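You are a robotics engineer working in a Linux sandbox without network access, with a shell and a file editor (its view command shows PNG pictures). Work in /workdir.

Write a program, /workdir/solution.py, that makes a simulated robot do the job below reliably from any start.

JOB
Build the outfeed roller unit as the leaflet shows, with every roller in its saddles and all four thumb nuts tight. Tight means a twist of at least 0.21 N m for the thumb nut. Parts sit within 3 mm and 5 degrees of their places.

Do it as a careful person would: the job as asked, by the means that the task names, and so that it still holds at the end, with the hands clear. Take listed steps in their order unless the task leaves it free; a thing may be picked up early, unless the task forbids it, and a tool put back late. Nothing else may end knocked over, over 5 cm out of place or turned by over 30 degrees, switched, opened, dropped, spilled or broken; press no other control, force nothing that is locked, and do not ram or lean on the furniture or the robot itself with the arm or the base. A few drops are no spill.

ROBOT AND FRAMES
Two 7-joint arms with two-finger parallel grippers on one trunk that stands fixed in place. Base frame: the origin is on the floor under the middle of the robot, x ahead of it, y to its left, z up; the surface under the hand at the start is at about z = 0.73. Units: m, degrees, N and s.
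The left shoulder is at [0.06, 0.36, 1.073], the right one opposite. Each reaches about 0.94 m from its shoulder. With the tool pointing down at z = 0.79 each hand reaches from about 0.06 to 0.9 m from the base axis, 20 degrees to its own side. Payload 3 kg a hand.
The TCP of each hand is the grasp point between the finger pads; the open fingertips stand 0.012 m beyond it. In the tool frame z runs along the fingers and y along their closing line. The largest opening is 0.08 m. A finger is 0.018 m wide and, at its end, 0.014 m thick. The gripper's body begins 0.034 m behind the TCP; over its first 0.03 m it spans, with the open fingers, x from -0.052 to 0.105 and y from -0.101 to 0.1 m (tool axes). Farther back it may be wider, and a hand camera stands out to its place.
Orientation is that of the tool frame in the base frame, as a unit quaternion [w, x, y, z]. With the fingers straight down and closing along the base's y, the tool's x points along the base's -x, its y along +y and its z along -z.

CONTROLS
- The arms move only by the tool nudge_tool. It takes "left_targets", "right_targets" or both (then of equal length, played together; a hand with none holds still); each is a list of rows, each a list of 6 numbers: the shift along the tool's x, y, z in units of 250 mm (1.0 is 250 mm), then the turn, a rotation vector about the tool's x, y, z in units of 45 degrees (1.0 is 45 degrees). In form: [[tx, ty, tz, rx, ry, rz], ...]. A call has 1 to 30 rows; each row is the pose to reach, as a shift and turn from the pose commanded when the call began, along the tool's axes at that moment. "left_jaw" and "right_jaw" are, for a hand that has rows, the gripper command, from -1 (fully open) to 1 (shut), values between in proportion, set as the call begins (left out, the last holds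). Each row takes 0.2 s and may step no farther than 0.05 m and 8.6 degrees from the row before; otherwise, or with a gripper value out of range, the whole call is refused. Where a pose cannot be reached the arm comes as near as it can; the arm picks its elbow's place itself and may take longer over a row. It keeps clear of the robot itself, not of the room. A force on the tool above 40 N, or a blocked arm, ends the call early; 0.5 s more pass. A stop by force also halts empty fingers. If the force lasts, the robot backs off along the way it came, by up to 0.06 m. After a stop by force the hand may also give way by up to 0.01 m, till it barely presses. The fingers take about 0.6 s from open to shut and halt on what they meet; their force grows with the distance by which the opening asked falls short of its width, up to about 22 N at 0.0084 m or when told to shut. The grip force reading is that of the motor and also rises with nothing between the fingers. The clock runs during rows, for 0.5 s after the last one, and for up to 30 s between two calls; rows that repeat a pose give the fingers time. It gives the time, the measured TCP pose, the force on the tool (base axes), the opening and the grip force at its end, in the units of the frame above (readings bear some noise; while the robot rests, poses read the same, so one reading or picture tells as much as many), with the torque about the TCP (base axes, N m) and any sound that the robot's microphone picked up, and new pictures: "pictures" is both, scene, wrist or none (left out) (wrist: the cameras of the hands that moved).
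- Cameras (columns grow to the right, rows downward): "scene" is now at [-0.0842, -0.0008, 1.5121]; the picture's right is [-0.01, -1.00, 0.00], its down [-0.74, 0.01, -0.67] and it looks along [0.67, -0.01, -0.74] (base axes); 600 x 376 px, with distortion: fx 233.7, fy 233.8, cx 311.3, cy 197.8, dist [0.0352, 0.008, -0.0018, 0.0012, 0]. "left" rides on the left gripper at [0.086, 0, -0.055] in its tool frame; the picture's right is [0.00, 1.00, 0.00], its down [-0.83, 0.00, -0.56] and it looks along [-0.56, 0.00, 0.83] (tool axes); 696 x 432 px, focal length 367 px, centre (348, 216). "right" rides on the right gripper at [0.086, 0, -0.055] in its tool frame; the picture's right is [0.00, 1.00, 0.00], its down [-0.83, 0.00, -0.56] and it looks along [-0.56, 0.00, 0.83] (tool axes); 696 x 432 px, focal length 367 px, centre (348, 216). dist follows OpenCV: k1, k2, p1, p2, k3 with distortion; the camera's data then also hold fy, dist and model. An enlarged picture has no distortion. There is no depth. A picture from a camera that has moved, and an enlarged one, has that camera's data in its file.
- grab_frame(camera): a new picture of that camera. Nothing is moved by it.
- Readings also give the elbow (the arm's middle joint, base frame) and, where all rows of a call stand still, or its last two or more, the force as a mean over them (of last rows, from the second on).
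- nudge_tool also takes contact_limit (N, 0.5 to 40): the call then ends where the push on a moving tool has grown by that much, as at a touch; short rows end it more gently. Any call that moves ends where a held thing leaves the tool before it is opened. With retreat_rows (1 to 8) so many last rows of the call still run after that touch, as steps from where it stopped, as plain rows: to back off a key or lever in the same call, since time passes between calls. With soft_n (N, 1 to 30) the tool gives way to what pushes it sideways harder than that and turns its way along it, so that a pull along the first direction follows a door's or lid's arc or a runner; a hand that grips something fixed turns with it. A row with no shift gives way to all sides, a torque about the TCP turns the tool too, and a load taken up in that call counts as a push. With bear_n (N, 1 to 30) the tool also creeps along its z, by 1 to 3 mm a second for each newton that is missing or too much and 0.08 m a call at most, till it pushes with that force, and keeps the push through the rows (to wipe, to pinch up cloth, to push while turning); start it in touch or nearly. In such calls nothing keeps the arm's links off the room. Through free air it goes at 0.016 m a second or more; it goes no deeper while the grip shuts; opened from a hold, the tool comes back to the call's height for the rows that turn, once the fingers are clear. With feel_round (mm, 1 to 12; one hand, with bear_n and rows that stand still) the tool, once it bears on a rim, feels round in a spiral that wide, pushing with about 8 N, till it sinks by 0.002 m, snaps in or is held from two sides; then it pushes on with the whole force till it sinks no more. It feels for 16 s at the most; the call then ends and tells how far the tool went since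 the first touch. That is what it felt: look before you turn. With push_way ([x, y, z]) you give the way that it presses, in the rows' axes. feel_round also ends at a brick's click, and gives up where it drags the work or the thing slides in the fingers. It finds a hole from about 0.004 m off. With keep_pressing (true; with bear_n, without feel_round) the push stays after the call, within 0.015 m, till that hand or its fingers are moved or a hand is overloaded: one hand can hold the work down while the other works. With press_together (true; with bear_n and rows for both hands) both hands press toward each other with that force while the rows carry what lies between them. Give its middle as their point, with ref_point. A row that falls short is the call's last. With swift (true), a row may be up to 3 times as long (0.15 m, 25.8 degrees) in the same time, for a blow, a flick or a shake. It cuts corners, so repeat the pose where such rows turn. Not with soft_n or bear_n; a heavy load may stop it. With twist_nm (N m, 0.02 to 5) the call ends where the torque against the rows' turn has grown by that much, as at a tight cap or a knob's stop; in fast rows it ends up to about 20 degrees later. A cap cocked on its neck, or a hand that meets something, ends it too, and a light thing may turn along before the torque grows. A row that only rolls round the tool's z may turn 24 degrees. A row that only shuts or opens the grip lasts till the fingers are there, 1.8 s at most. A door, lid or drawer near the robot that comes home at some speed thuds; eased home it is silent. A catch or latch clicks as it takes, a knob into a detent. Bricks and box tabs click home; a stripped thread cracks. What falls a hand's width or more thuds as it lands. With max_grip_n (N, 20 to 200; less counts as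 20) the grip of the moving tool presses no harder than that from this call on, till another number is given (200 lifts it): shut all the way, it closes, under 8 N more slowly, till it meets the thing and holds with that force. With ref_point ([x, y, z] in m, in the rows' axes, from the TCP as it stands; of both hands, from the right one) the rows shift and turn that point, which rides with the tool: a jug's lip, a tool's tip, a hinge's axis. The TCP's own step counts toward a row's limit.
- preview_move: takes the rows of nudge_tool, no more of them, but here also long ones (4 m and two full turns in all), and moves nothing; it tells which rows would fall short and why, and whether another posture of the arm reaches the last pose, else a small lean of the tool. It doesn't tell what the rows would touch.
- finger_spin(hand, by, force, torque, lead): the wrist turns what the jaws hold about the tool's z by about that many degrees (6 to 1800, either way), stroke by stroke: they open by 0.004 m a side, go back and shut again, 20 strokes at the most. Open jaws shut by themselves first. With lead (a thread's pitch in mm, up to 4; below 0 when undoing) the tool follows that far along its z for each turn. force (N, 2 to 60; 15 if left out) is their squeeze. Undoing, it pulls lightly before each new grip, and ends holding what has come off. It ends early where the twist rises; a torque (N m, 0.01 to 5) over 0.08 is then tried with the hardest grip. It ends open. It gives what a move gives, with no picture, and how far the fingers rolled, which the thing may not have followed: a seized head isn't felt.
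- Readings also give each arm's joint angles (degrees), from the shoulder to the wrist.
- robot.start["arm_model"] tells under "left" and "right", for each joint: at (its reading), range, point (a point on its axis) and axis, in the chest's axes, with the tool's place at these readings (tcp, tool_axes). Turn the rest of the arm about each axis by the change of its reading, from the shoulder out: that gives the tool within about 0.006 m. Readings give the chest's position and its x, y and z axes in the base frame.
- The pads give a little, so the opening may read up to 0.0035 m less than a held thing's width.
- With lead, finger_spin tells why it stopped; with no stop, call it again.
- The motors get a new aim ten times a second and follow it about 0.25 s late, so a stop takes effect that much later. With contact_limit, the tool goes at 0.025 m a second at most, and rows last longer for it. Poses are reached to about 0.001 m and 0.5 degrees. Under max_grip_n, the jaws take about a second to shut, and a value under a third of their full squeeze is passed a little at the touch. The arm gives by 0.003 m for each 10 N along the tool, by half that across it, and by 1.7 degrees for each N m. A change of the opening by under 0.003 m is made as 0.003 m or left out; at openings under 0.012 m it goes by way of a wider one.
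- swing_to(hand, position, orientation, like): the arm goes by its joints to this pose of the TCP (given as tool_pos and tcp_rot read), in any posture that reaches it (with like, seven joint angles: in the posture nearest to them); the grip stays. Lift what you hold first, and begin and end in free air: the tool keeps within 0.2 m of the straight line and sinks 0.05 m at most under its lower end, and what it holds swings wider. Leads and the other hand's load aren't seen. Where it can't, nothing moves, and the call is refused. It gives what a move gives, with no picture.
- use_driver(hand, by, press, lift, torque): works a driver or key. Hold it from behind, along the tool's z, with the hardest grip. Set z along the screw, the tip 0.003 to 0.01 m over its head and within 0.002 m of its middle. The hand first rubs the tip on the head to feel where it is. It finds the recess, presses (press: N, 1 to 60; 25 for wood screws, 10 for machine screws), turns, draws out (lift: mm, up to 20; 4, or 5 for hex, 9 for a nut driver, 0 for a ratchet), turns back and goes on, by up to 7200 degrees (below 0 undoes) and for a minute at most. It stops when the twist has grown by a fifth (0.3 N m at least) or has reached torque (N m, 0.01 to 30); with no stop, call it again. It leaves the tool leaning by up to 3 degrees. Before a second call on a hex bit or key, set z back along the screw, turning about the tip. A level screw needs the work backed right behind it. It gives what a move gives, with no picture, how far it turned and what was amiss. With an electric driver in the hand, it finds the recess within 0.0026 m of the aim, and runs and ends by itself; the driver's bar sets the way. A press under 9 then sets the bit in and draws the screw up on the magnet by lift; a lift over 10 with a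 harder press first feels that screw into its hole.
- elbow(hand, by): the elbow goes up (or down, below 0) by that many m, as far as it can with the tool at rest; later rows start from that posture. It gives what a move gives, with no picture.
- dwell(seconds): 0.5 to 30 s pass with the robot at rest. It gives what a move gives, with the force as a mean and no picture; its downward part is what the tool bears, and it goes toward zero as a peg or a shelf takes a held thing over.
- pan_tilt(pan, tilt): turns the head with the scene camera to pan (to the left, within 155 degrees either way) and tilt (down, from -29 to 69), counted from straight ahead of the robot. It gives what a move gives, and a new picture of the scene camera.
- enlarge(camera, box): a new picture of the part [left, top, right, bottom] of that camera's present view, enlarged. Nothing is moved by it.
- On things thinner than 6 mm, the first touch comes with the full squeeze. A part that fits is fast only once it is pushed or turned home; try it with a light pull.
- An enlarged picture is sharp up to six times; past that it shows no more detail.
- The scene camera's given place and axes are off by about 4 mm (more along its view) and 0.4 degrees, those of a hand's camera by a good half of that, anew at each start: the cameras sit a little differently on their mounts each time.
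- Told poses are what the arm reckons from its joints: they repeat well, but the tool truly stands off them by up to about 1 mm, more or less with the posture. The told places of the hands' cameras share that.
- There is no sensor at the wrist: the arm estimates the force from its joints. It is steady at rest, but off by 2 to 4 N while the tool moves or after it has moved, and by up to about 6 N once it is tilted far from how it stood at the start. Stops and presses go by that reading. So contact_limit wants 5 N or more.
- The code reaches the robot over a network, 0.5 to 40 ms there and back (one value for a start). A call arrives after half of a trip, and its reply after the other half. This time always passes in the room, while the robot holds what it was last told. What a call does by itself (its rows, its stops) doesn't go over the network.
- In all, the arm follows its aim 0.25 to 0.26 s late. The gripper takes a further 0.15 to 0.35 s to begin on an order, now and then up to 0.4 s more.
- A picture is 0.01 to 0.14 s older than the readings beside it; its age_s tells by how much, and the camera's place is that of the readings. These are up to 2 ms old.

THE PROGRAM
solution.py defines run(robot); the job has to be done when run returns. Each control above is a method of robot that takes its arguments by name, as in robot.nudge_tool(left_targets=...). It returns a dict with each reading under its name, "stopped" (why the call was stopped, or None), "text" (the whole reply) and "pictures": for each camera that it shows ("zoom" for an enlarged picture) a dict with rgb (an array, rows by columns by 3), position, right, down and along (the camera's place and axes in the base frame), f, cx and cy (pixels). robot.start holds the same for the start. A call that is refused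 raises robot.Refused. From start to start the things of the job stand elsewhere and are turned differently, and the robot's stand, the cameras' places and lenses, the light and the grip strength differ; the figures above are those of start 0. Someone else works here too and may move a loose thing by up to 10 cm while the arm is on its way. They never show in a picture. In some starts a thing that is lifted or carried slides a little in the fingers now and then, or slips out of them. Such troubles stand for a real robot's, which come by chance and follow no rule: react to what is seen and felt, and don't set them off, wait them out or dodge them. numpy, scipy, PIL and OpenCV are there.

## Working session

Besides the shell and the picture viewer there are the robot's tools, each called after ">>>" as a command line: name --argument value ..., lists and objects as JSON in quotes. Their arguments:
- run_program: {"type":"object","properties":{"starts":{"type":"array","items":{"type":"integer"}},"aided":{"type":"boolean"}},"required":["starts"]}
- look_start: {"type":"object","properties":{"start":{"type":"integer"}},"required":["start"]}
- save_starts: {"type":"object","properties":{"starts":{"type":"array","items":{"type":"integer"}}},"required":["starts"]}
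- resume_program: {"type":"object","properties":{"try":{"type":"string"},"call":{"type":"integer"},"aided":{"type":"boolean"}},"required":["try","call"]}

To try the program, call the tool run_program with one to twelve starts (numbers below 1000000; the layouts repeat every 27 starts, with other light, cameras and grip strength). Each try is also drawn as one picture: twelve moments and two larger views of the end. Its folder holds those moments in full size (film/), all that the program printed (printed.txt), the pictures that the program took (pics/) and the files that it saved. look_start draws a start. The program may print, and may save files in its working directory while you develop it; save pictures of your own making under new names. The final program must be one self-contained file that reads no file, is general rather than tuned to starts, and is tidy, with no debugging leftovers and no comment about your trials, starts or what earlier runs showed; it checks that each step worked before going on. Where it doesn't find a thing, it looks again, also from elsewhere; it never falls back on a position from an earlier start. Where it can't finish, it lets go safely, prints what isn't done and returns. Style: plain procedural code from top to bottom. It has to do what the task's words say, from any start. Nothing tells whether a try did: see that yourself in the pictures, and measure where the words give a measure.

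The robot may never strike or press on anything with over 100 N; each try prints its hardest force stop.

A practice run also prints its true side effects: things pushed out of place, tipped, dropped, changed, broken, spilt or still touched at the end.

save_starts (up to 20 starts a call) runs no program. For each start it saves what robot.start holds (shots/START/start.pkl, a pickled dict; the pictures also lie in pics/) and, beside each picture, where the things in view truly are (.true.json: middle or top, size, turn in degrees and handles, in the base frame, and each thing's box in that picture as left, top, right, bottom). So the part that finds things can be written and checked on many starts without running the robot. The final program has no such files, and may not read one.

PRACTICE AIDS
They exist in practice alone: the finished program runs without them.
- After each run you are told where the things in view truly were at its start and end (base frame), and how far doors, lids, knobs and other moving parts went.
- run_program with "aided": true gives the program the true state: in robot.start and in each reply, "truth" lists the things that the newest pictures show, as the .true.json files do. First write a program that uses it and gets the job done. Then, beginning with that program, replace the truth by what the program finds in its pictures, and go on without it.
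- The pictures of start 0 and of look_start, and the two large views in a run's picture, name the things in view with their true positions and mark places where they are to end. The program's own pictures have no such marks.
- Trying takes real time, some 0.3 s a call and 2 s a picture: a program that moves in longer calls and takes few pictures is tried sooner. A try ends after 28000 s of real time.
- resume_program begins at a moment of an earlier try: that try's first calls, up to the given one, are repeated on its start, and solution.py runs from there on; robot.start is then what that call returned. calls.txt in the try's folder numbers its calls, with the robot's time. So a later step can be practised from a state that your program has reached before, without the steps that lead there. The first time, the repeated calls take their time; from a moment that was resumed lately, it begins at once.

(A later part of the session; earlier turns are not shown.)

```bash
cd /workdir && cat src/d_*.py src/e_*.py src/f_*.py
```

```text
# ---------------------------------------------------------------- fitting shapes to pictures

def camera_pose(picture):
    axes = np.array([picture["right"], picture["down"], picture["along"]]).T
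    return frame(picture["position"], Rotation.from_matrix(axes).as_matrix())


def make_view(picture, correction=np.eye(4)):
    """A picture with its camera's pose, and a pyramid of its logarithm, in which shadows keep their contrast."""
    pose = camera_pose(picture) @ correction
    levels = [np.log(picture["rgb"].astype(np.float32) + 15)]
    for _ in range(4):
        levels.append(cv2.pyrDown(levels[-1]))
    return Record(levels=levels, pose=pose, eye=pose[:3, 3], focal=picture["f"],
                  centre=np.array([picture["cx"], picture["cy"]]) - 0.5, open=np.ones(levels[0].shape[:2], np.uint8))


def masked_view(view, bodies):
    """The view without what these convex bodies, given by their corners, cover."""
    mask = view.open.copy()
    for corners in bodies:
        cv2.fillConvexPoly(mask, cv2.convexHull(project(view, corners)[0].astype(np.int32)), 0)
    return Record(**{**vars(view), "open": mask})


def moved_view(view, change):
    pose = change @ view.pose
    return Record(**{**vars(view), "pose": pose, "eye": pose[:3, 3]})


def project(view, points):
    """Pixels and depths of points."""
    local = (points - view.eye) @ view.pose[:3, :3]
    depth = np.maximum(local[..., 2], 0.005)
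    return local[..., :2] / depth[..., None] * view.focal + view.centre, depth


def in_sight(view, pixels):
    height, width = view.open.shape
    inside = np.all((pixels > 3) & (pixels < (width - 4, height - 4)), axis=-1)
    columns, rows = np.where(inside[..., None], pixels, 0).astype(int).T
    return inside & (view.open[rows, columns].T > 0)


def hidden(solids, points, eye):
    """Tells which points lie behind the solids, seen from the eye."""
    behind = np.zeros(np.broadcast_shapes(points.shape, eye.shape)[:-1], bool)
    for solid in solids:
        normals = solid.normals.astype(np.float32)
        room = (solid.offsets - 0.4 * MM).astype(np.float32)[:, None] - normals @ np.swapaxes(points, -1, -2).astype(np.float32)
        rate = normals @ np.swapaxes(eye - points, -1, -2).astype(np.float32) + 1e-12
        meet = room / rate
        behind |= np.where(rate < 0, meet, 0).max(-2).clip(0) < np.where(rate > 0, meet, 1).min(-2)
    return behind


def visible_edges(model, poses, eye):
    """Edge points and directions of a shape at several poses, and which of them face the eye."""
    local_eye = apply(inverse(poses), eye[None])
    points = [np.broadcast_to(model.points, (len(poses),) + model.points.shape)]
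    tangents = [model.tangents]
    for solid in (solid for solid in model.solids if solid.radius):
        away = local_eye - solid.start
        away = away - (away @ solid.axis)[..., None] * solid.axis
        ratio = np.minimum(solid.radius / np.linalg.norm(away, axis=-1, keepdims=True), 1)
        count = max(2, round(np.linalg.norm(solid.end - solid.start) / model.spacing))
        spine = solid.start + np.outer((np.arange(count) + 0.5) / count, solid.end - solid.start)
        for side in (-1, 1):
            out = unit(away) * ratio + side * np.cross(solid.axis, unit(away)) * np.sqrt(1 - ratio ** 2)
            points.append(spine + solid.radius * out)
            tangents.append(np.tile(solid.axis, (count, 1)))
    points, tangents = np.concatenate(points, axis=1), np.concatenate(tangents)
    world, along = apply(poses, points), tangents @ np.swapaxes(poses[:, :3, :3], 1, 2)
    across_view = np.linalg.norm(np.cross(along, unit(world - eye)), axis=-1) > 0.25
    return world, along, across_view & ~hidden(model.solids, points, local_eye)


def match_edges(view, model, pose, reach, screens=()):
    """Looks to both sides of each edge point for the picture's edge. Gives the points, the normals of the
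    planes in which they are seen, how far they lie off these planes, the edges' strengths (0 to 1), and which
    of them run along the shape."""
    points, tangents, seen = (a[0] for a in visible_edges(model, pose[None], view.eye))
    seen &= in_sight(view, project(view, points)[0])
    for other in screens:
        back = inverse(other.pose)
        seen &= ~hidden(other.model.solids, apply(back, points), apply(back, view.eye[None]))
    points, tangents = points[seen], tangents[seen]
    if not len(points):
        return points, points, np.zeros(0), np.zeros(0), np.zeros(0, bool)
    pixels, depth = project(view, points)
    ahead = project(view, points + tangents * MM)[0] - pixels
    along = unit(ahead)
    across = along[:, ::-1] * (-1, 1)
    step = np.maximum(reach * view.focal / depth / 7, 0.7)
    stride = np.maximum(np.linalg.norm(ahead, axis=1) * min(model.spacing / MM, 3) / 6, 0.7)
    level = int(np.clip(np.log2(np.median(step) * 1.2), 0, 4))
    offsets = np.arange(-9, 10)
    spots = (pixels[:, None, None] + (across * step[:, None])[:, None, None] * offsets[:, None, None]
             + (along * stride[:, None])[:, None, None] * np.arange(-2, 3)[:, None]) / 2 ** level
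    strips = cv2.remap(view.levels[level], spots.reshape(len(points), -1, 2).astype(np.float32), None,
                       cv2.INTER_LINEAR, borderMode=cv2.BORDER_REPLICATE).reshape(len(points), 19, 5, 3)
    slopes = strips[:, 2:] - strips[:, :-2]
    clean = np.maximum(np.linalg.norm(slopes.mean(2), axis=-1) - 0.7 * np.linalg.norm(slopes.std(2), axis=-1), 0)
    light = np.exp(strips).mean(2)
    contrast = np.linalg.norm(light[:, 2:] - light[:, :-2], axis=-1)
    before, middle, after = contrast[:, :-2], contrast[:, 1:-1], contrast[:, 2:]
    peaks = (middle >= before) & (middle > after)
    strength = peaks * clean[:, 1:-1] / (clean[:, 1:-1] + 0.08)
    where = offsets[2:-2] + np.clip((after - before) / (2 * (2 * middle - before - after) + 1e-9), -0.5, 0.5)
    misses = where * (step * depth / view.focal)[:, None]
    wide = np.maximum(reach, 2 * depth / view.focal)[:, None]
    best = np.arange(len(points)), np.argmax(strength * clean[:, 1:-1] ** 0.25 * np.exp(-(misses / wide) ** 2), axis=1)
    found = pixels + across * (where[best] * step)[:, None]
    rays = np.c_[(found - view.centre) / view.focal, np.ones(len(found))] @ view.pose[:3, :3].T
    normals = unit(np.cross(rays, tangents))
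    return points, normals, np.sum(normals * (points - view.eye), axis=1), strength[best], abs(tangents @ pose[:3, 0]) > 0.9


def gather_edges(views, model, pose, reach, screens=()):
    return [np.concatenate(a) for a in zip(*(match_edges(view, model, pose, reach, screens) for view in views))]


def fit(views, model, pose, reaches=(3, 2, 1.2, 0.8), trust=(20, 20, 20, 30, 30, 30), prior=None, screens=()):
    """Moves a shape till its edges lie on those of the pictures. Reaches are in mm; trust is how far (mm, then
    degrees, in the base's axes) the pose is expected to be from the prior. Neighbouring edge points err alike, so a
    view counts as a dozen of them at most."""
    prior = pose if prior is None else prior
    stiffness = 1 / np.r_[np.multiply(trust[:3], MM), np.radians(trust[3:])] ** 2
    for reach in np.multiply(reaches, MM):
        points, normals, misses, strength, _ = gather_edges(views, model, pose, reach, screens)
        slopes = np.c_[normals, np.cross(points - pose[:3, 3], normals)]
        drift = np.r_[pose[:3, 3] - prior[:3, 3], Rotation.from_matrix(pose[:3, :3] @ prior[:3, :3].T).as_rotvec()]
        change, worth = np.zeros(6), strength ** 2 / max(np.sum(strength ** 2) / (12 * len(views)), 1) / (0.5 * reach) ** 2
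        for tolerance in np.array([1, 0.6, 0.4, 0.35]) * reach:
            weights = worth / (1 + ((misses + slopes @ change) / tolerance) ** 2) ** 2
            change = -np.linalg.solve(slopes.T * weights @ slopes + np.diag(stiffness),
                                      slopes.T @ (weights * misses) + stiffness * drift)
        pose = frame(pose[:3, 3] + change[:3], rotation_by(change[3:]) @ pose[:3, :3])
    return pose


def agreement(misses, strength, tolerance):
    return strength * np.exp(-0.5 * (misses / tolerance) ** 2)


def support(views, model, pose, screens=(), tolerance=0.6 * MM):
    """How well the pictures bear out a shape at a pose, from 0 to 1. Of a long one, the ends weigh as much as the sides."""
    _, _, misses, strength, lengthwise = gather_edges(views, model, pose, 1.5 * tolerance, screens)
    agreed = agreement(misses, strength, tolerance)
    if model.size[0] < 0.1:
        return agreed.sum() / max(len(agreed), 15)
    return np.sqrt(np.prod([agreed[group].sum() / max(group.sum(), 6) for group in (lengthwise, ~lengthwise)]))


def shows(view, part, screens):
    """Tells whether this one view bears a part out: a long one along its sides, a small one by edges of all directions."""
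    _, normals, misses, strength, lengthwise = match_edges(view, part.model, part.pose, 0.9 * MM, screens)
    weights = lengthwise[:, None] if part.model.outline else (normals @ view.pose[:3, :3] @ spokes(Z, 12).T) ** 4
    return np.min(agreement(misses, strength, 0.6 * MM) @ weights / (weights.sum(0) + 2)) > 0.36


def best_fit(views, model, starts, screens=(), tolerance=0.6 * MM, **how):
    """Fits a shape from several starts; gives the best fit as a thing. Screens are things that may hide it."""
    points = apply(starts[0], model.points[::4])
    screens = [other for other in screens if inside(other.model, apply(inverse(other.pose), points), 0.025).any()]
    poses = [fit(views, model, start, screens=screens, **how) for start in starts]
    supports = [support(views, model, pose, screens, tolerance) for pose in poses]
    return Record(model=model, pose=poses[np.argmax(supports)], support=max(supports), seat=None, tries=0, tight=False)


# ---------------------------------------------------------------- finding the parts

TABLE = 0.73
CELL = 2.5 * MM
CORNER = np.array([0.25, -0.75])
CELLS = (330, 600)
BINS = 12


def pixel_size(view, place):
    return np.linalg.norm(place - view.eye) / view.focal


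def level_for(view, place, size):
    """The level of a view's pyramid whose pixels come nearest to that size at that place."""
    return int(np.clip(np.log2(size / pixel_size(view, place)) + 0.5, 0, 4))


def from_above(view, image, height):
    """A picture (at any level of its pyramid) laid on the level grid at that height, and where it is valid."""
    lens = np.array([[view.focal, 0, view.centre[0]], [0, view.focal, view.centre[1]], [0, 0, 1]])
    mapping = lens @ view.pose[:3, :3].T @ np.c_[Y * CELL, X * CELL, np.r_[CORNER, height] - view.eye]
    scale = 2.0 ** np.round(np.log2(image.shape[1] / view.open.shape[1]))
    laid = cv2.warpPerspective(image, np.diag([scale, scale, 1]) @ mapping, CELLS[::-1],
                               flags=cv2.INTER_LINEAR | cv2.WARP_INVERSE_MAP, borderMode=cv2.BORDER_REPLICATE)
    valid = cv2.warpPerspective(view.open, mapping, CELLS[::-1], flags=cv2.INTER_NEAREST | cv2.WARP_INVERSE_MAP)
    near = cv2.circle(np.zeros(CELLS, np.uint8), tuple(((view.eye[:2] - CORNER) / CELL)[::-1].astype(int).tolist()),
                      int(1.6 * (view.eye[2] - height) / CELL), 1, -1)
    return laid, cv2.erode(valid & near, np.ones((3, 3)))


def directed_edges(image):
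    """For each direction of edge (counted from the rows' way towards the columns'), its strength from 0 to 1."""
    down, right = (cv2.Sobel(image, cv2.CV_32F, *order, scale=0.25) for order in ((0, 1), (1, 0)))
    dd, rr, dr = (cv2.GaussianBlur(cv2.transform(product, np.ones((1, 3))), (3, 3), 0.6)
                  for product in (down * down, right * right, down * right))
    slopes = [np.sqrt(np.maximum(dd * np.float32(s * s) + rr * np.float32(c * c) - dr * np.float32(2 * s * c), 0))
              for s, c in ((np.sin(a), np.cos(a)) for a in np.arange(BINS) * np.pi / BINS)]
    clean = np.maximum(np.array(slopes) - 1.5 * np.roll(slopes, BINS // 2, axis=0), 0)
    return clean / (clean + 0.12)


def direction_bin(along):
    return np.round(np.arctan2(along[..., 1], along[..., 0]) / np.pi * BINS).astype(int) % BINS


def best_peaks(scores, apart, count):
    """The cells of the highest local maxima."""
    rows, columns = np.nonzero((scores >= cv2.dilate(scores, np.ones((apart, apart)))) & (scores > 0))
    order = np.argsort(-scores[rows, columns])[:count]
    return list(zip(rows[order], columns[order]))


def plan_of(views, height, tint):
    """Seen from above: the edges that the views agree on at that height, and last where they show a tint."""
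    total, count = np.zeros((BINS + 1,) + CELLS, np.float32), np.zeros(CELLS, np.float32)
    for view in views:
        laid, valid = from_above(view, view.levels[level_for(view, np.r_[view.eye[:2], height], 0.7 * CELL)], height)
        left, top, wide, high = cv2.boundingRect(valid)
        part = slice(top, top + high), slice(left, left + wide)
        if min(wide, high) > 4:
            layers = [cv2.dilate(edges, np.ones((2, 2))) for edges in directed_edges(laid[part])]
            total[(...,) + part] += np.array(layers + [np.clip(laid[part] @ np.float32(tint), 0, 1)]) * valid[part]
            count += valid
    return np.pad((255 * total / (count + 0.2)).astype(np.uint8), ((0, 0), (80, 80), (80, 80)))


def outline_seeds(views, model):
    """Poses at which a long part's outline lies on edges and its middle has its tint, the likeliest first."""
    flat = shape("outline", model.solids, model.outline, 10)
    outline, tangents = flat.points, flat.tangents
    spine = np.outer(np.linspace(-0.48, 0.48, len(outline) // 2), X * model.size[0])
    best, choice = np.zeros(CELLS, np.float32), np.zeros(CELLS + (2,))
    for height in TABLE - model.corners[:, 2].min() + np.array([0, 9, 18, 27]) * MM:
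        plan = plan_of(views, height + outline[0, 2], model.tint)
        for yaw in np.arange(0, 180, 0.7 / model.size[0]):
            cells = np.round(np.r_[outline, spine] @ turn(Z, yaw).T / CELL).astype(int) + 80
            layers = np.r_[direction_bin(tangents @ turn(Z, yaw).T), [BINS] * len(spine)]
            score = np.zeros(CELLS, np.uint16)
            for (row, column, _), layer in zip(cells, layers):
                score += plan[layer, row:row + CELLS[0], column:column + CELLS[1]]
            better = score > best
            best[better], choice[better] = score[better], (height, yaw)
    return [frame(np.r_[CORNER + np.multiply(cell, CELL), choice[cell][0]], turn(Z, choice[cell][1]))
            for cell in best_peaks(best, 9, 6 + 6 * model.count)]


def tint_seeds(views, model, maps, top):
    """Places just over a surface at which several views show a compact patch of a small part's tint, the likeliest first."""
    patches = []
    for view in views:
        below = np.r_[view.eye[:2], TABLE]
        level = level_for(view, below, 2 * MM)
        size = model.size[0] / pixel_size(view, below) / 2 ** level
        tint = cv2.GaussianBlur(view.levels[level] @ np.float32(model.tint), (0, 0), size / 10)
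        around = np.sort([np.roll(tint, np.round(1.1 * size * out[:2]).astype(int), (0, 1)) for out in spokes(Z, 16)], axis=0)
        stands_out = np.clip(tint - (around[9] + around[13]) / 2, 0, None)
        patches.append(cv2.GaussianBlur(stands_out / (stands_out + 0.4), (0, 0), size / 5))
    heights, scores = TABLE + np.arange(0.008, top, 0.006), []
    lowest, highest = (cv2.resize(level, CELLS[::-1], interpolation=cv2.INTER_NEAREST) for level in (maps.fine, maps.coarse))
    for height in heights:
        laid, valid = (np.array(a) for a in zip(*(from_above(v, patch, height) for v, patch in zip(views, patches))))
        seen = laid * valid
        score = np.sort(seen, axis=0)[-2] + seen.sum(0) / (valid.sum(0, dtype=np.float32) + 0.5)
        scores.append(score * (height > lowest) * (height < highest + 0.024))
    return [frame(np.r_[CORNER + np.multiply(cell, CELL), heights[np.argmax([score[cell] for score in scores])]])
            for cell in best_peaks(np.max(scores, axis=0), 7, 12 + 5 * model.count)]


def seeing(views, model, pose, count):
    """The views that show a part best."""
    shares = [in_sight(view, project(view, apply(pose, model.corners))[0]).mean() for view in views]
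    order = np.argsort([pixel_size(view, pose[:3, 3]) / (share + 0.01) for view, share in zip(views, shares)])
    return [views[i] for i in order[:count] if shares[i] >= (0.25 if model.outline else 0.9)]


def likely_poses(views, model, seed):
    """Tries a part in all its rests around a seed; gives the poses whose edges the views show best."""
    poses, scores, place = seed @ frame(rotation=model.rests), 0, seed[:3, 3]
    shifts = grid(*[np.arange(-reach, reach + 0.1, 2.5) * MM for reach in model.doubt]) @ seed[:3, :3].T
    for view in views:
        level = level_for(view, place, (1.6 if model.outline else 0.9) * MM)
        points, tangents, seen = visible_edges(model, poses, view.eye)
        pixels = project(view, points)[0]
        seen &= in_sight(view, pixels)
        if not seen.any(axis=1).all():
            continue
        directions = direction_bin((project(view, points + tangents * MM)[0] - pixels)[..., ::-1])[seen]
        spots = np.round(pixels[seen] / 2 ** level).astype(int)
        moves = np.round((project(view, place + shifts)[0] - project(view, place)[0]) / 2 ** level).astype(int)
        low = spots.min(0) + moves.min(0) - 2
        wide, high = (spots.max(0) + moves.max(0) + 3 - low).tolist()
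        window = cv2.warpAffine(view.levels[level], np.c_[np.eye(2), -low], (wide, high), borderMode=cv2.BORDER_REPLICATE)
        strength = np.array([cv2.GaussianBlur(cv2.dilate(edges, np.ones((2, 2))), (3, 3), 0) for edges in directed_edges(window)])
        moves, back = np.unique(moves @ (1, wide), return_inverse=True)
        index = directions * wide * high + (spots - low) @ (1, wide)
        sums = np.add.reduceat(strength.ravel()[index[:, None] + moves], np.r_[0, np.cumsum(seen.sum(1))[:-1]])
        scores = scores + (sums / (seen.sum(1, keepdims=True) + 10))[:, back]
    return [shifted(poses[i], shifts[scores[i].argmax()]) for i in np.argsort(-scores.max(1))[:6]] if np.ndim(scores) else []


def identify(views, model, seed, screens):
    """The thing that fits best near a seed, whichever way it lies; None where the views don't show that place."""
    views = seeing(views, model, seed, 4)
    starts = likely_poses(views, model, seed)
    if len(views) < 2 or not starts:
        return None
    rough = best_fit(views, model, starts, screens, reaches=(3, 2, 1.2))
    if not model.outline and rough.support > 0.35 and distance(rough.pose, seed) > 4 * MM:
        starts = likely_poses(views, model, frame(rough.pose[:3, 3], seed[:3, :3]))
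        rough = best_fit(views, model, starts + [rough.pose], screens, reaches=(3, 2, 1.2))
    return best_fit(views, model, [rough.pose], screens, reaches=(1.2, 0.8, 0.6))


def has_tint(views, thing):
    """Tells whether a long part shows its colour along its middle."""
    if not thing.model.outline or not any(thing.model.tint):
        return True
    spine, tints = apply(thing.pose, np.outer(np.linspace(-0.48, 0.48, 40), X * thing.model.size[0])), []
    for view in views:
        pixels = project(view, spine)[0]
        columns, rows = pixels[in_sight(view, pixels)].astype(int).T
        tints += list(view.levels[0][rows, columns] @ thing.model.tint)
    return len(tints) > 0 and np.median(tints) > -0.1


# ---------------------------------------------------------------- moving the arms

HANDS = ("left", "right")
SIDE = {"left": 1, "right": -1}
DOWN = np.diag([-1.0, 1.0, -1.0])
FULL_OPENING = 0.08


class Stuck(Exception):
    """An arm can't be got out of the way."""


def other_hand(hand):
    return HANDS[hand == "left"]


def note(job, reply):
    job.readings.update(reply)
    return reply


def tool_pose(job, hand):
    w, x, y, z = job.readings[hand + "_tcp_rot"]
    return frame(job.readings[hand + "_tool_pos"], Rotation.from_quat([x, y, z, w]).as_matrix())


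def opening(job, hand):
    return job.readings[hand + "_grip_width"]


def tool_turn(yaw=0, pitch=0):
    """Fingers down, with the camera towards the robot at yaw 0; pitch lifts the camera's side."""
    return turn(Z, yaw) @ DOWN @ turn(Y, pitch)


def between(start, end, step=0.045, swing=8.0):
    """The poses that lead from one pose to another in steps of at most that many metres and degrees."""
    shift, twist = (end - start)[:3, 3], Rotation.from_matrix(end[:3, :3] @ start[:3, :3].T).as_rotvec()
    count = int(max(np.linalg.norm(shift) / step, np.degrees(np.linalg.norm(twist)) / swing)) + 1
    shares = np.arange(1, count + 1)[:, None] / count
    return list(frame(start[:3, 3] + shares * shift, rotation_by(shares * twist) @ start[:3, :3]))


def rows_to(job, hand, poses):
    relative = inverse(tool_pose(job, hand)) @ np.array(poses)
    return np.c_[relative[:, :3, 3] / 0.25, Rotation.from_matrix(relative[:, :3, :3]).as_rotvec(degrees=True) / 45].tolist()


def jaw_order(hand, width):
    return {} if width is None else {hand + "_jaw": float(np.clip(1 - 2 * width / FULL_OPENING, -1, 1))}


def move(job, hand, *goals, width=None, step=0.045, **options):
    """Takes the tool through the goals. Tells whether it got to the last one without a stop."""
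    poses = []
    for start, end in zip((tool_pose(job, hand),) + goals, goals):
        poses += between(start, end, step)
    poses.append(poses[-1])
    for part in np.array_split(poses, (len(poses) + 29) // 30):
        rows = {hand + "_targets": rows_to(job, hand, part)}
        reply = note(job, job.robot.nudge_tool(**rows, **jaw_order(hand, width), **options))
        if reply["stopped"] or distance(tool_pose(job, hand), part[-1]) > 6 * MM:
            return False
    return True


def set_jaws(job, hand, width, **options):
    note(job, job.robot.nudge_tool(**{hand + "_targets": [[0] * 6]}, **jaw_order(hand, width), **options))
    return opening(job, hand)
```

```bash
cd /workdir && cat src/g_*.py src/h_*.py src/i_*.py
```

```text
# ---------------------------------------------------------------- reach and room

WRIST_BACK, WRIST_ASIDE, UPPER_ARM, LOWER_ARM = 0.207, 0.088, 0.3266, 0.3928
FINGER = np.r_[grid((-6, -2, 2, 6), (0, 5, 10, 14.5), (12,)), grid((-9, 9), (0, 5, 10, 14.5), (9, 2, -6)),
               grid((-10, 0, 10), (8, 21), (-15,)), grid((-11, 0, 11), (12, 27), (-25,))] * MM
PALM = np.r_[grid((-21, -7, 7, 21), np.linspace(-98, 98, 15), (-34,)), grid((-30, 30), np.linspace(-98, 98, 15), (-50, -90)),
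             grid((-50, -36), (-30, -15, 0, 15, 30), (-35, -75)),
             [(x, y, z) for y in (-12, 0, 12) for x, z in ((45, -62), (60, -62), (76, -60), (95, -47), (108, -68))],
             np.concatenate([48 * spokes(Z, 12) + (0, 0, z) for z in (-115, -150, -190)])] * MM
FOREARM = grid(np.arange(-0.03, 0.25, 0.025), np.arange(-0.1, 0.11, 0.025))


def wrist_of(job, hand, poses):
    fingers = poses[..., :3, 2]
    behind = poses[..., :3, 3] - WRIST_BACK * fingers
    return behind + WRIST_ASIDE * unit(np.cross(fingers, np.cross(job.shoulders[hand] - behind, fingers)))


def lean_of(poses):
    return arc(-poses[..., 2, 2])


def posture(job, hand, poses):
    """Roughly the joint angles at which an arm, with its elbow up, holds the tool at these poses."""
    out = wrist_of(job, hand, poses) - job.shoulders[hand]
    stretch, out = np.linalg.norm(out, axis=-1), unit(out)
    at_shoulder, at_wrist = (arc((near ** 2 + stretch ** 2 - far ** 2) / (2 * near * stretch))
                             for near, far in ((UPPER_ARM, LOWER_ARM), (LOWER_ARM, UPPER_ARM)))
    heading = -SIDE[hand] * np.degrees(np.arctan2(out[..., 1], out[..., 0]))
    local = np.einsum("...i,...ij->...j", out, poses[..., :3, :3])
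    roll = SIDE[hand] * np.degrees(np.arctan2(-local[..., 1], -local[..., 0]))
    return np.stack([heading, arc(out[..., 2]) - at_shoulder - 14.6, 0 * roll, at_shoulder + at_wrist + 26.7, 0 * roll,
                     arc(local[..., 2]) - at_wrist - 12.1, (roll + 225) % 360 - 225], axis=-1)


def strain(job, hand, poses):
    """How awkward tool poses are for an arm; infinite where it can't take them."""
    stretch, lean = np.linalg.norm(wrist_of(job, hand, poses) - job.shoulders[hand], axis=-1), lean_of(poses)
    joints = posture(job, hand, poses)
    bend, roll = joints[..., 5], abs(joints[..., 6] + 45)
    cost = ((lean / 25) ** 2 + (np.maximum(stretch - 0.68, 0) / 0.018) ** 2 + (np.maximum(roll - 90, 0) / 40) ** 2
            + np.maximum(9 - bend, 0) * lean / 400)
    possible = ((stretch < UPPER_ARM + LOWER_ARM - 2 * MM) & (stretch > 0.27) & (roll < 148) & (bend > -25) & (lean < 56)
                & (SIDE[hand] * poses[..., 1, 3] > -0.25))
    return np.where(possible, cost, np.inf)


def relief(job, without=None):
    """Maps of the height of all that is on the table, in cells of a millimetre: a fine one for the fingers, which
    leaves one thing out, and a coarse one for the rest of the hand."""
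    heights = np.full(np.round(np.multiply(CELLS, CELL / MM)).astype(int), job.floor, np.float32)
    for thing in job.things:
        if thing is not without:
            emboss(heights, thing)
    fine = cv2.dilate(heights, np.ones((5, 5)))
    if without in job.things:
        emboss(heights, without)
    return Record(fine=fine, coarse=cv2.dilate(heights, np.ones((17, 17))))


def emboss(heights, thing):
    for solid in (moved_solid(solid, thing.pose) for solid in thing.model.solids):
        cells = (solid.corners[:, :2] - CORNER) / MM
        low, high = (np.clip(ends, 0, heights.shape).astype(int) for ends in (cells.min(0), cells.max(0) + 2))
        x, y = (CORNER[i] + np.arange(low[i], high[i]) * MM for i in (0, 1))
        upward = solid.normals[:, 2] + 1e-6
        levels = (solid.offsets - x[:, None, None] * solid.normals[:, 0] - y[:, None] * solid.normals[:, 1]) / upward
        top, bottom = levels[..., upward > 0].min(-1), levels[..., upward < 0].max(-1)
        part = heights[low[0]:high[0], low[1]:high[1]]
        np.maximum(part, np.where(top > bottom, top, 0), out=part, casting="unsafe")


def heights_at(heights, points):
    cells = np.clip(np.round((points[..., :2] - CORNER) / MM).astype(int), 0, np.subtract(heights.shape, 1))
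    return heights[cells[..., 0], cells[..., 1]]


def height_over(heights, points):
    return (points[..., 2] - heights_at(heights, points)).min(-1)


def finger_room(maps, poses, widths):
    one = FINGER + np.multiply.outer(np.divide(widths, 2), Y)[..., None, :]
    return height_over(maps.fine, apply(poses, np.concatenate([one, one * (1, -1, 1)], axis=-2))) - 1.2 * MM


def headroom(job, hand, maps, poses, widths):
    """How far the tool could sink from these poses before fingers, palm or forearm come too near to something."""
    wrist = wrist_of(job, hand, poses)[..., None, :]
    back = unit(job.shoulders[hand] - wrist)
    underside = wrist + FOREARM[:, :1] * back + FOREARM[:, 1:] * unit(np.cross(back, Z)) - 0.06 * Z
    body = np.concatenate([apply(poses, PALM), underside], axis=-2)
    return np.minimum(finger_room(maps, poses, widths), height_over(maps.coarse, body) - 3 * MM)


def room_for(job, hand, maps, poses, width):
    """The headroom of a hand, together with the part that it carries."""
    room = headroom(job, hand, maps, poses, width)
    if job.load is None:
        return room
    body = np.r_[job.load.model.points, job.load.model.corners]
    return np.minimum(room, height_over(maps.coarse, apply(poses @ job.load.held, body)))


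def swing_over(job, hand, goal):
    """Rises and swings the arm over a goal, so high that hand and load pass over all even if they tilt on the way.
    Tells whether it got there."""
    start = tool_pose(job, hand)
    span = 0.1 if job.load is None else max(np.linalg.norm(apply(job.load.held, job.load.model.corners), axis=1).max(), 0.1)
    level = job.floor + 0.17 + span * np.sin(np.radians(min(lean_of(start) + lean_of(goal), 90)))
    if start[2, 3] < level - 0.01:
        move(job, hand, raised(start, level - start[2, 3]))
        if job.readings["stopped"] or tool_pose(job, hand)[2, 3] < level - 0.04:
            return False
    over = raised(goal, max(level - goal[2, 3], 0))
    try:
        note(job, job.robot.swing_to(hand=hand, position=over[:3, 3].tolist(), like=posture(job, hand, over).tolist(),
                                     orientation=np.roll(Rotation.from_matrix(over[:3, :3]).as_quat(), 1).tolist()))
    except job.robot.Refused:
        job.readings["stopped"] = None
    return distance(tool_pose(job, hand), over) < 0.01


def park(job, hand):
    """Takes an arm to its place of rest. Where no swing leads there, it first goes a part of the way straight."""
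    home = frame((0.35, 0.5 * SIDE[hand], 1.05), tool_turn())
    for _ in range(4):
        if distance(tool_pose(job, hand), home) < 0.02 or swing_over(job, hand, home) and move(job, hand, home):
            return
        start = tool_pose(job, hand)
        move(job, hand, raised(start, 0.05), *between(raised(start, 0.05), raised(home, 0.05))[:4])
    raise Stuck(f"the {hand} arm doesn't get to its place of rest")


def travel(job, hand, goal, width=None, clearance=-np.inf):
    """Parks the other arm and goes to a goal, which is raised till it has that clearance. A short way is taken as low
    as things allow, a long one by a swing, if need be from the place of rest. Tells whether it got there."""
    park(job, other_hand(hand))
    start, maps, wide = tool_pose(job, hand), relief(job), max(opening(job, hand), width or 0)
    goal = raised(goal, max(clearance - room_for(job, hand, maps, goal, wide), 0))
    if np.linalg.norm((goal - start)[:2, 3]) < 0.12 and angle_of(start[:3, :3].T @ goal[:3, :3]) < 25:
        lift = 6 * MM - room_for(job, hand, maps, np.array([start] + between(start, goal, 0.006, 2)), wide).min()
        detour = [raised(start, lift), raised(goal, lift)] if lift > 0 else []
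        return move(job, hand, *detour, goal, width=width, step=0.03)
    if not swing_over(job, hand, goal):
        if job.readings["stopped"]:
            return False
        park(job, hand)
        if not swing_over(job, hand, goal):
            return False
    return move(job, hand, goal, width=width, step=0.04)


# ---------------------------------------------------------------- looking

def tool_view(job, hand, picture):
    """A view through a hand's camera, without the fingers, and with the tool's pose at that moment."""
    view = make_view(picture, job.corrections[hand])
    view.tool = view.pose @ inverse(job.mounts[hand] @ job.corrections[hand])
    half = opening(job, hand) / 2 / MM
    finger = [grid((-10.5, 10.5), half + np.array([-1, 16]), (-8, 13)),
              np.r_[grid((-11, 11), half + np.array([5, 17]), (-5,)), grid((-13, 13), half + np.array([11, 30]), (-25, -34))]]
    return masked_view(view, [apply(view.tool, corners * (1, side, 1) * MM) for corners in finger for side in (-1, 1)])


def in_tool_frame(view):
    return moved_view(view, inverse(view.tool))


def picture_from(job, hand, reply):
    """A hand camera's picture, with its place reckoned from the tool's reading, by which the arm is steered."""
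    (picture,) = note(job, reply)["pictures"].values()
    return {**picture, "position": (tool_pose(job, hand) @ job.mounts[hand])[:3, 3]}


def snap(job, hand):
    return tool_view(job, hand, picture_from(job, hand, job.robot.grab_frame(camera=hand)))


def look_from(job, hand, pose):
    """A view from that pose, or from over it, with the empty fingers wide open."""
    travel(job, hand, pose, FULL_OPENING, clearance=0.012)
    if opening(job, hand) < FULL_OPENING - 2 * MM:
        set_jaws(job, hand, FULL_OPENING)
    return snap(job, hand)


def joined(left, right):
    """Two pictures side by side, the second made as bright as the first along the seam."""
    return np.hstack([left, right * np.median((left[:, -1] + 1.0) / (right[:, 0] + 1.0))])


def doubled_picture(job, hand):
    """A picture of twice the camera's resolution, put together from its four enlarged quarters."""
    high, wide = (size // 2 for size in job.lenses[hand].open.shape)
    quarters = [picture_from(job, hand, job.robot.enlarge(camera=hand, box=[left, top, left + wide, top + high]))
                for top in (0, high) for left in (0, wide)]
    halves = [joined(left["rgb"], right["rgb"]).swapaxes(0, 1) for left, right in (quarters[:2], quarters[2:])]
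    return {**quarters[0], "rgb": np.ascontiguousarray(joined(*halves).swapaxes(0, 1).clip(0, 255), np.uint8)}


def calibrate(job, hand, pictures):
    """Finds how a hand's camera really sits, from where its pictures show the open fingers."""
    job.shots[hand] = (job.shots[hand] + pictures)[-8:]
    mount = job.mounts[hand]
    views = [moved_view(view, mount @ inverse(view.pose)) for view in map(make_view, job.shots[hand])]
    starts = frame(grid((-3.5, 0, 3.5), (-3.5, 0, 3.5), (-6, -2, 2, 6)) @ mount[:3, :3].T * MM)
    fingers = best_fit(views, FINGERS, starts, tolerance=0.15 * MM, reaches=(2.5, 1.6, 1, 0.6, 0.4, 0.3),
                       trust=(4, 4, 4, 0.2, 0.2, 0.2), prior=np.eye(4))
    job.corrections[hand] = inverse(mount) @ inverse(fingers.pose) @ mount


def viewpoints(job, points, height, need):
    """Hands and tool poses, at about that height, from which the cameras see each point as often as needed."""
    low, high = points.min(0) - 0.25 * height, points.max(0) + 0.25 * height
    eyes = np.c_[job.chance.uniform(low[:2], high[:2], (2500, 2)), np.full(2500, job.floor + height)]
    turned = tool_turn(job.chance.uniform(0, 360, 2500), job.chance.uniform(0, 35, 2500))
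    maps, offers = relief(job), []
    for hand in HANDS:
        lens = job.lenses[hand]
        poses = frame(eyes - turned @ lens.eye, turned)
        cost = strain(job, hand, poses)
        usable = cost < 4
        usable[usable] = headroom(job, hand, maps, poses[usable], FULL_OPENING) > 0.03
        seen = in_sight(lens, project(lens, apply(inverse(poses[usable]), points))[0])
        seen &= np.linalg.norm(points - eyes[usable, None], axis=-1) < 1.45 * height
        offers += zip([hand] * len(seen), poses[usable], eyes[usable], seen, 1 - 0.03 * cost[usable])
    hands, poses, eyes, seen, worth = (np.array(column) for column in zip(*offers))
    wanted, chosen = np.full(len(points), float(need)), []
    while len(chosen) < 16:
        gain = seen @ np.maximum(wanted, 0) * worth * np.where(hands == job.hand, 1.1, 1)
        if gain.max() < 0.04 * len(points):
            break
        best = gain.argmax()
        chosen.append((str(hands[best]), poses[best]))
        wanted -= seen[best]
        worth = worth * np.clip(np.linalg.norm(eyes - eyes[best], axis=-1) / (0.45 * height), 0, 1)
    return sorted(chosen, key=lambda choice: (choice[0] != job.hand, SIDE[choice[0]] * choice[1][1, 3]))


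def look_over(job, points, height, need):
    """Views of the points from several places; from high up they are taken at double resolution."""
    views = []
    for hand, group in itertools.groupby(viewpoints(job, points, height, need), key=lambda choice: choice[0]):
        job.hand, shots = hand, []
        for _, pose in group:
            if height < 0.25:
                views.append(look_from(job, hand, pose))
            else:
                travel(job, hand, pose, FULL_OPENING)
                shots.append(doubled_picture(job, hand))
        if shots:
            calibrate(job, hand, shots)
            views += [tool_view(job, hand, picture) for picture in shots]
    return views


# ---------------------------------------------------------------- keeping track of the things

CONVINCING = 0.45


def things_of(job, model):
    return [thing for thing in job.things if thing.model is model]


def loose_parts(job, model):
    return [part for part in things_of(job, model) if part.seat is None]


def free_seats(job, model):
    return sorted(set(range(model.count)) - {part.seat for part in things_of(job, model)})


def others_than(job, thing):
    return [other for other in job.things if other is not thing]


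def forget(job, part):
    job.things, job.last_seen = others_than(job, part), part.pose[:3, 3]


def is_possible(job, part):
    """Tells whether a part can be where it seems: in a free seat, or neither in the air nor inside anything else."""
    if part.seat is not None:
        return True
    points = apply(part.pose, np.r_[part.model.points, 0.5 * part.model.points])
    if not part.model.outline and height_over(cv2.dilate(relief(job, part).fine, np.ones((9, 9))), points) > 6 * MM:
        return False
    return points[:, 2].min() > job.floor - 4 * MM and all(
        inside(other.model, apply(inverse(other.pose), points), -1.5 * MM).mean() < 0.12
        and distance(other.pose, part.pose) > 0.01 for other in others_than(job, part))


def misfit(model, pose, goal):
    """How far a part's pose is from a goal: across and upwards in mm, and in degrees, its symmetries aside."""
    relative = inverse(goal) @ pose
    if model is ROLLER or model is NUT:
        angle = arc(abs(relative[0, 0]) if model is ROLLER else relative[2, 2])
    else:
        angle = angle_of(relative[:3, :3] @ model.symmetries).min()
    shift = (pose - goal)[:3, 3] / MM
    return np.hypot(*shift[:2]), shift[2], angle


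def settle(job, part):
    """Notes in which seat a part sits, if in any. A nut counts from the tip of its stud on."""
    part.seat = None
    for seat in free_seats(job, part.model):
        off = np.abs(misfit(part.model, part.pose, job.base.pose @ part.model.seats[seat]))
        if np.all(off < ((6, 10, 8) if part.model is NUT else (3, 3, 6))):
            part.seat = seat
    if part.seat is not None and part.model is not NUT:
        part.pose = job.base.pose @ part.model.seats[part.seat]


def bodies_of(things):
    """The corners of the things' solids, with a margin."""
    return [apply(thing.pose, solid.corners + 2 * MM * np.sign(solid.corners - solid.corners.mean(0)))
            for thing in things for solid in thing.model.solids]


def spot(job, views, model, top):
    """Adds the missing parts of a kind that the views show; small ones are sought up to that height over the table.
    Each round takes the clearest finds, which then no longer draw seeds from the others."""
    for least in (0.56, CONVINCING):
        if len(views) < 2 or len(things_of(job, model)) == model.count:
            return
        known = bodies_of(thing for thing in job.things if thing.seat is None and thing.model not in (BASE, MAT))
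        rest, finds = [masked_view(view, known) for view in views], []
        for seed in outline_seeds(rest, model) if model.outline else tint_seeds(rest, model, relief(job), top):
            find = identify(views, model, seed, job.things)
            if find and find.support > least and has_tint(views, find):
                finds.append(find)
                add_part(job, find, 0.62)
            if len(things_of(job, model)) == model.count:
                return
        for find in sorted(finds, key=lambda find: -find.support):
            add_part(job, find, least)


def add_part(job, find, least):
    if find.support > least and len(things_of(job, find.model)) < find.model.count and find not in job.things:
        settle(job, find)
        if is_possible(job, find):
            job.things.append(find)


def find_again(job, views, part):
    """Measures a part anew where it should be, as lying flat unless it clearly doesn't. If it isn't there, it is
    forgotten and sought elsewhere in the views."""
    others = others_than(job, part)
    found = best_fit(views, part.model, [part.pose], others, trust=(5, 5, 5, 10, 10, 10))
    if found.support < 0.6 or not part.model.outline:
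        rival = identify(views, part.model, levelled(part.pose), others)
        if rival and rival.support > found.support + 0.02:
            found = rival
    flat = best_fit(views, part.model, [squared(found.pose)], others, reaches=(1.5, 1, 0.7), trust=(5, 5, 5, 0.1, 0.1, 10))
    if angle_of(flat.pose[:3, :3].T @ found.pose[:3, :3]) < 9 and flat.support > found.support - 0.1:
        found.pose = flat.pose
    if found.support > CONVINCING and any(shows(view, found, others) for view in views):
        part.pose = found.pose
        settle(job, part)
        if is_possible(job, part):
            return True
    forget(job, part)
    spot(job, views, part.model, 0.08)
    return False


def put_base(job, pose):
    """Notes the base's pose. What is built on it goes along, and all else follows a correction of its height."""
    change, rise = pose @ inverse(job.base.pose), (pose - job.base.pose)[2, 3]
    for thing in others_than(job, job.base):
        thing.pose = raised(thing.pose, rise) if thing.seat is None else change @ thing.pose
    job.base.pose, job.floor = pose, job.floor + rise


def measure_unit(job, views):
    """Measures the base with all that is built on it. Tells whether it is there."""
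    built = [part for part in job.things if part.seat is not None and part.model is not NUT]
    whole = compound([(BASE, np.eye(4))] + [(part.model, part.model.seats[part.seat]) for part in built])
    screens = [part for part in job.things if part.model in PARTS and part not in built]
    found = best_fit(views, whole, [levelled(job.base.pose)], screens, reaches=(4, 3, 2, 1.2, 0.8, 0.7),
                     trust=(3, 3, 1, 0.1, 0.1, 0.6))
    if found.support > 0.35:
        put_base(job, found.pose)
    return found.support > 0.35


def area(middle, half_x, half_y):
    return np.r_[middle[:2], TABLE + 0.015] + grid(np.linspace(-half_x, half_x, 9), np.linspace(-half_y, half_y, 19), (0,))


def find_obstacle(job, views, model, starts, reaches, trust):
    """Seeks a thing that only stands in the way, from rough starts."""
    job.things = [thing for thing in job.things if thing.model is not model]
    found = best_fit(views, model, starts, job.things, 2.5 * MM, reaches=reaches, trust=trust)
    if found.support > 0.35:
        job.things.append(found)


def overview(job):
    """Finds the middle of the work and the leaflet, roughly, with the head's camera."""
    high, wide = note(job, job.robot.pan_tilt(pan=0, tilt=40))["pictures"]["scene"]["rgb"].shape[:2]
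    box = [wide * 2 // 9, high * 2 // 9, wide * 7 // 9, high * 7 // 9]
    view = make_view(job.robot.enlarge(camera="scene", box=box)["pictures"]["zoom"])
    middle = outline_seeds([view], BASE)[0][:3, 3]
    places = grid(np.arange(0.25, 0.4, 0.03), np.arange(-0.16, 0.17, 0.04), (0,)) + np.r_[middle[:2], TABLE + 0.129]
    starts = combined(frame(places), frame(rotation=turns(Z, (-97, -90, -83)) @ turn(X, 60)))
    find_obstacle(job, [view], LEAFLET, starts, (25, 15, 8, 4), (30, 30, 1, 0.5, 0.5, 8))
    return middle


def survey(job, middle, half_x=0.23, half_y=0.47):
    """Looks over the table from high up and finds all loose things afresh. Tells whether the base was found."""
    views = look_over(job, area(middle, half_x, half_y), 0.33, 3)
    finds = [identify(views, BASE, seed, ()) for seed in outline_seeds(views, BASE)[:6]]
    base = max((find for find in finds if find), key=lambda find: find.support, default=None)
    if base is None or base.support < CONVINCING:
        return False
    job.base = job.base or base
    job.base.seen = True
    poses = base.pose @ frame(rotation=HALF_TURNS)
    put_base(job, poses[np.argmax(poses[:, :3, 0] @ job.base.pose[:3, 0])])
    job.things = [job.base] + [thing for thing in job.things if thing.seat is not None or thing.model is LEAFLET]
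    for leaflet in things_of(job, LEAFLET):
        leaflet.pose = fit(views, LEAFLET, leaflet.pose, (8, 5, 3), (8, 8, 1, 0.5, 0.5, 2))
    starts = job.base.pose @ frame(grid((-0.04, 0, 0.04), (-0.04, 0, 0.04), (-0.018,)))
    find_obstacle(job, views, MAT, starts, (25, 15, 8, 4, 2.5), (40, 40, 0.5, 0.1, 0.1, 5))
    job.floor = min(thing.pose[2, 3] + thing.model.corners[:, 2].min() for thing in [job.base] + things_of(job, MAT))
    for model in (KEEPER, RAIL, ROLLER):
        spot(job, views, model, 0.035)
    for mat in things_of(job, MAT):
        for model, aside in ((RACK, 0.28), (STICKS, 0.34)):
            starts = mat.pose @ frame(grid((-aside, aside), (-0.02, 0, 0.02), (model.size[2] / 2,)), turn(Z, 90 * (model is STICKS)))
            find_obstacle(job, views, model, starts, (8, 5, 3), (15, 15, 0.5, 0.1, 0.1, 2))
    for model in (NUT, SADDLE):
        spot(job, views, model, 0.035)
    return True


def search_near(job, model):
    """Seeks a part of this kind around the place where one was lost."""
    if len(things_of(job, model)) < model.count:
        spot(job, look_over(job, area(job.last_seen, 0.12, 0.12), 0.2, 3), model, 0.08)
    job.last_seen = None


def search(job, model):
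    """Seeks the parts of this kind afresh, all over the table and then further out."""
    job.things = [thing for thing in job.things if thing not in loose_parts(job, model)]
    for half_x, half_y in ((0.23, 0.47), (0.33, 0.6)):
        if not loose_parts(job, model) and free_seats(job, model):
            spot(job, look_over(job, area(job.base.pose[:3, 3], half_x, half_y), 0.33, 3), model, 0.08)
```

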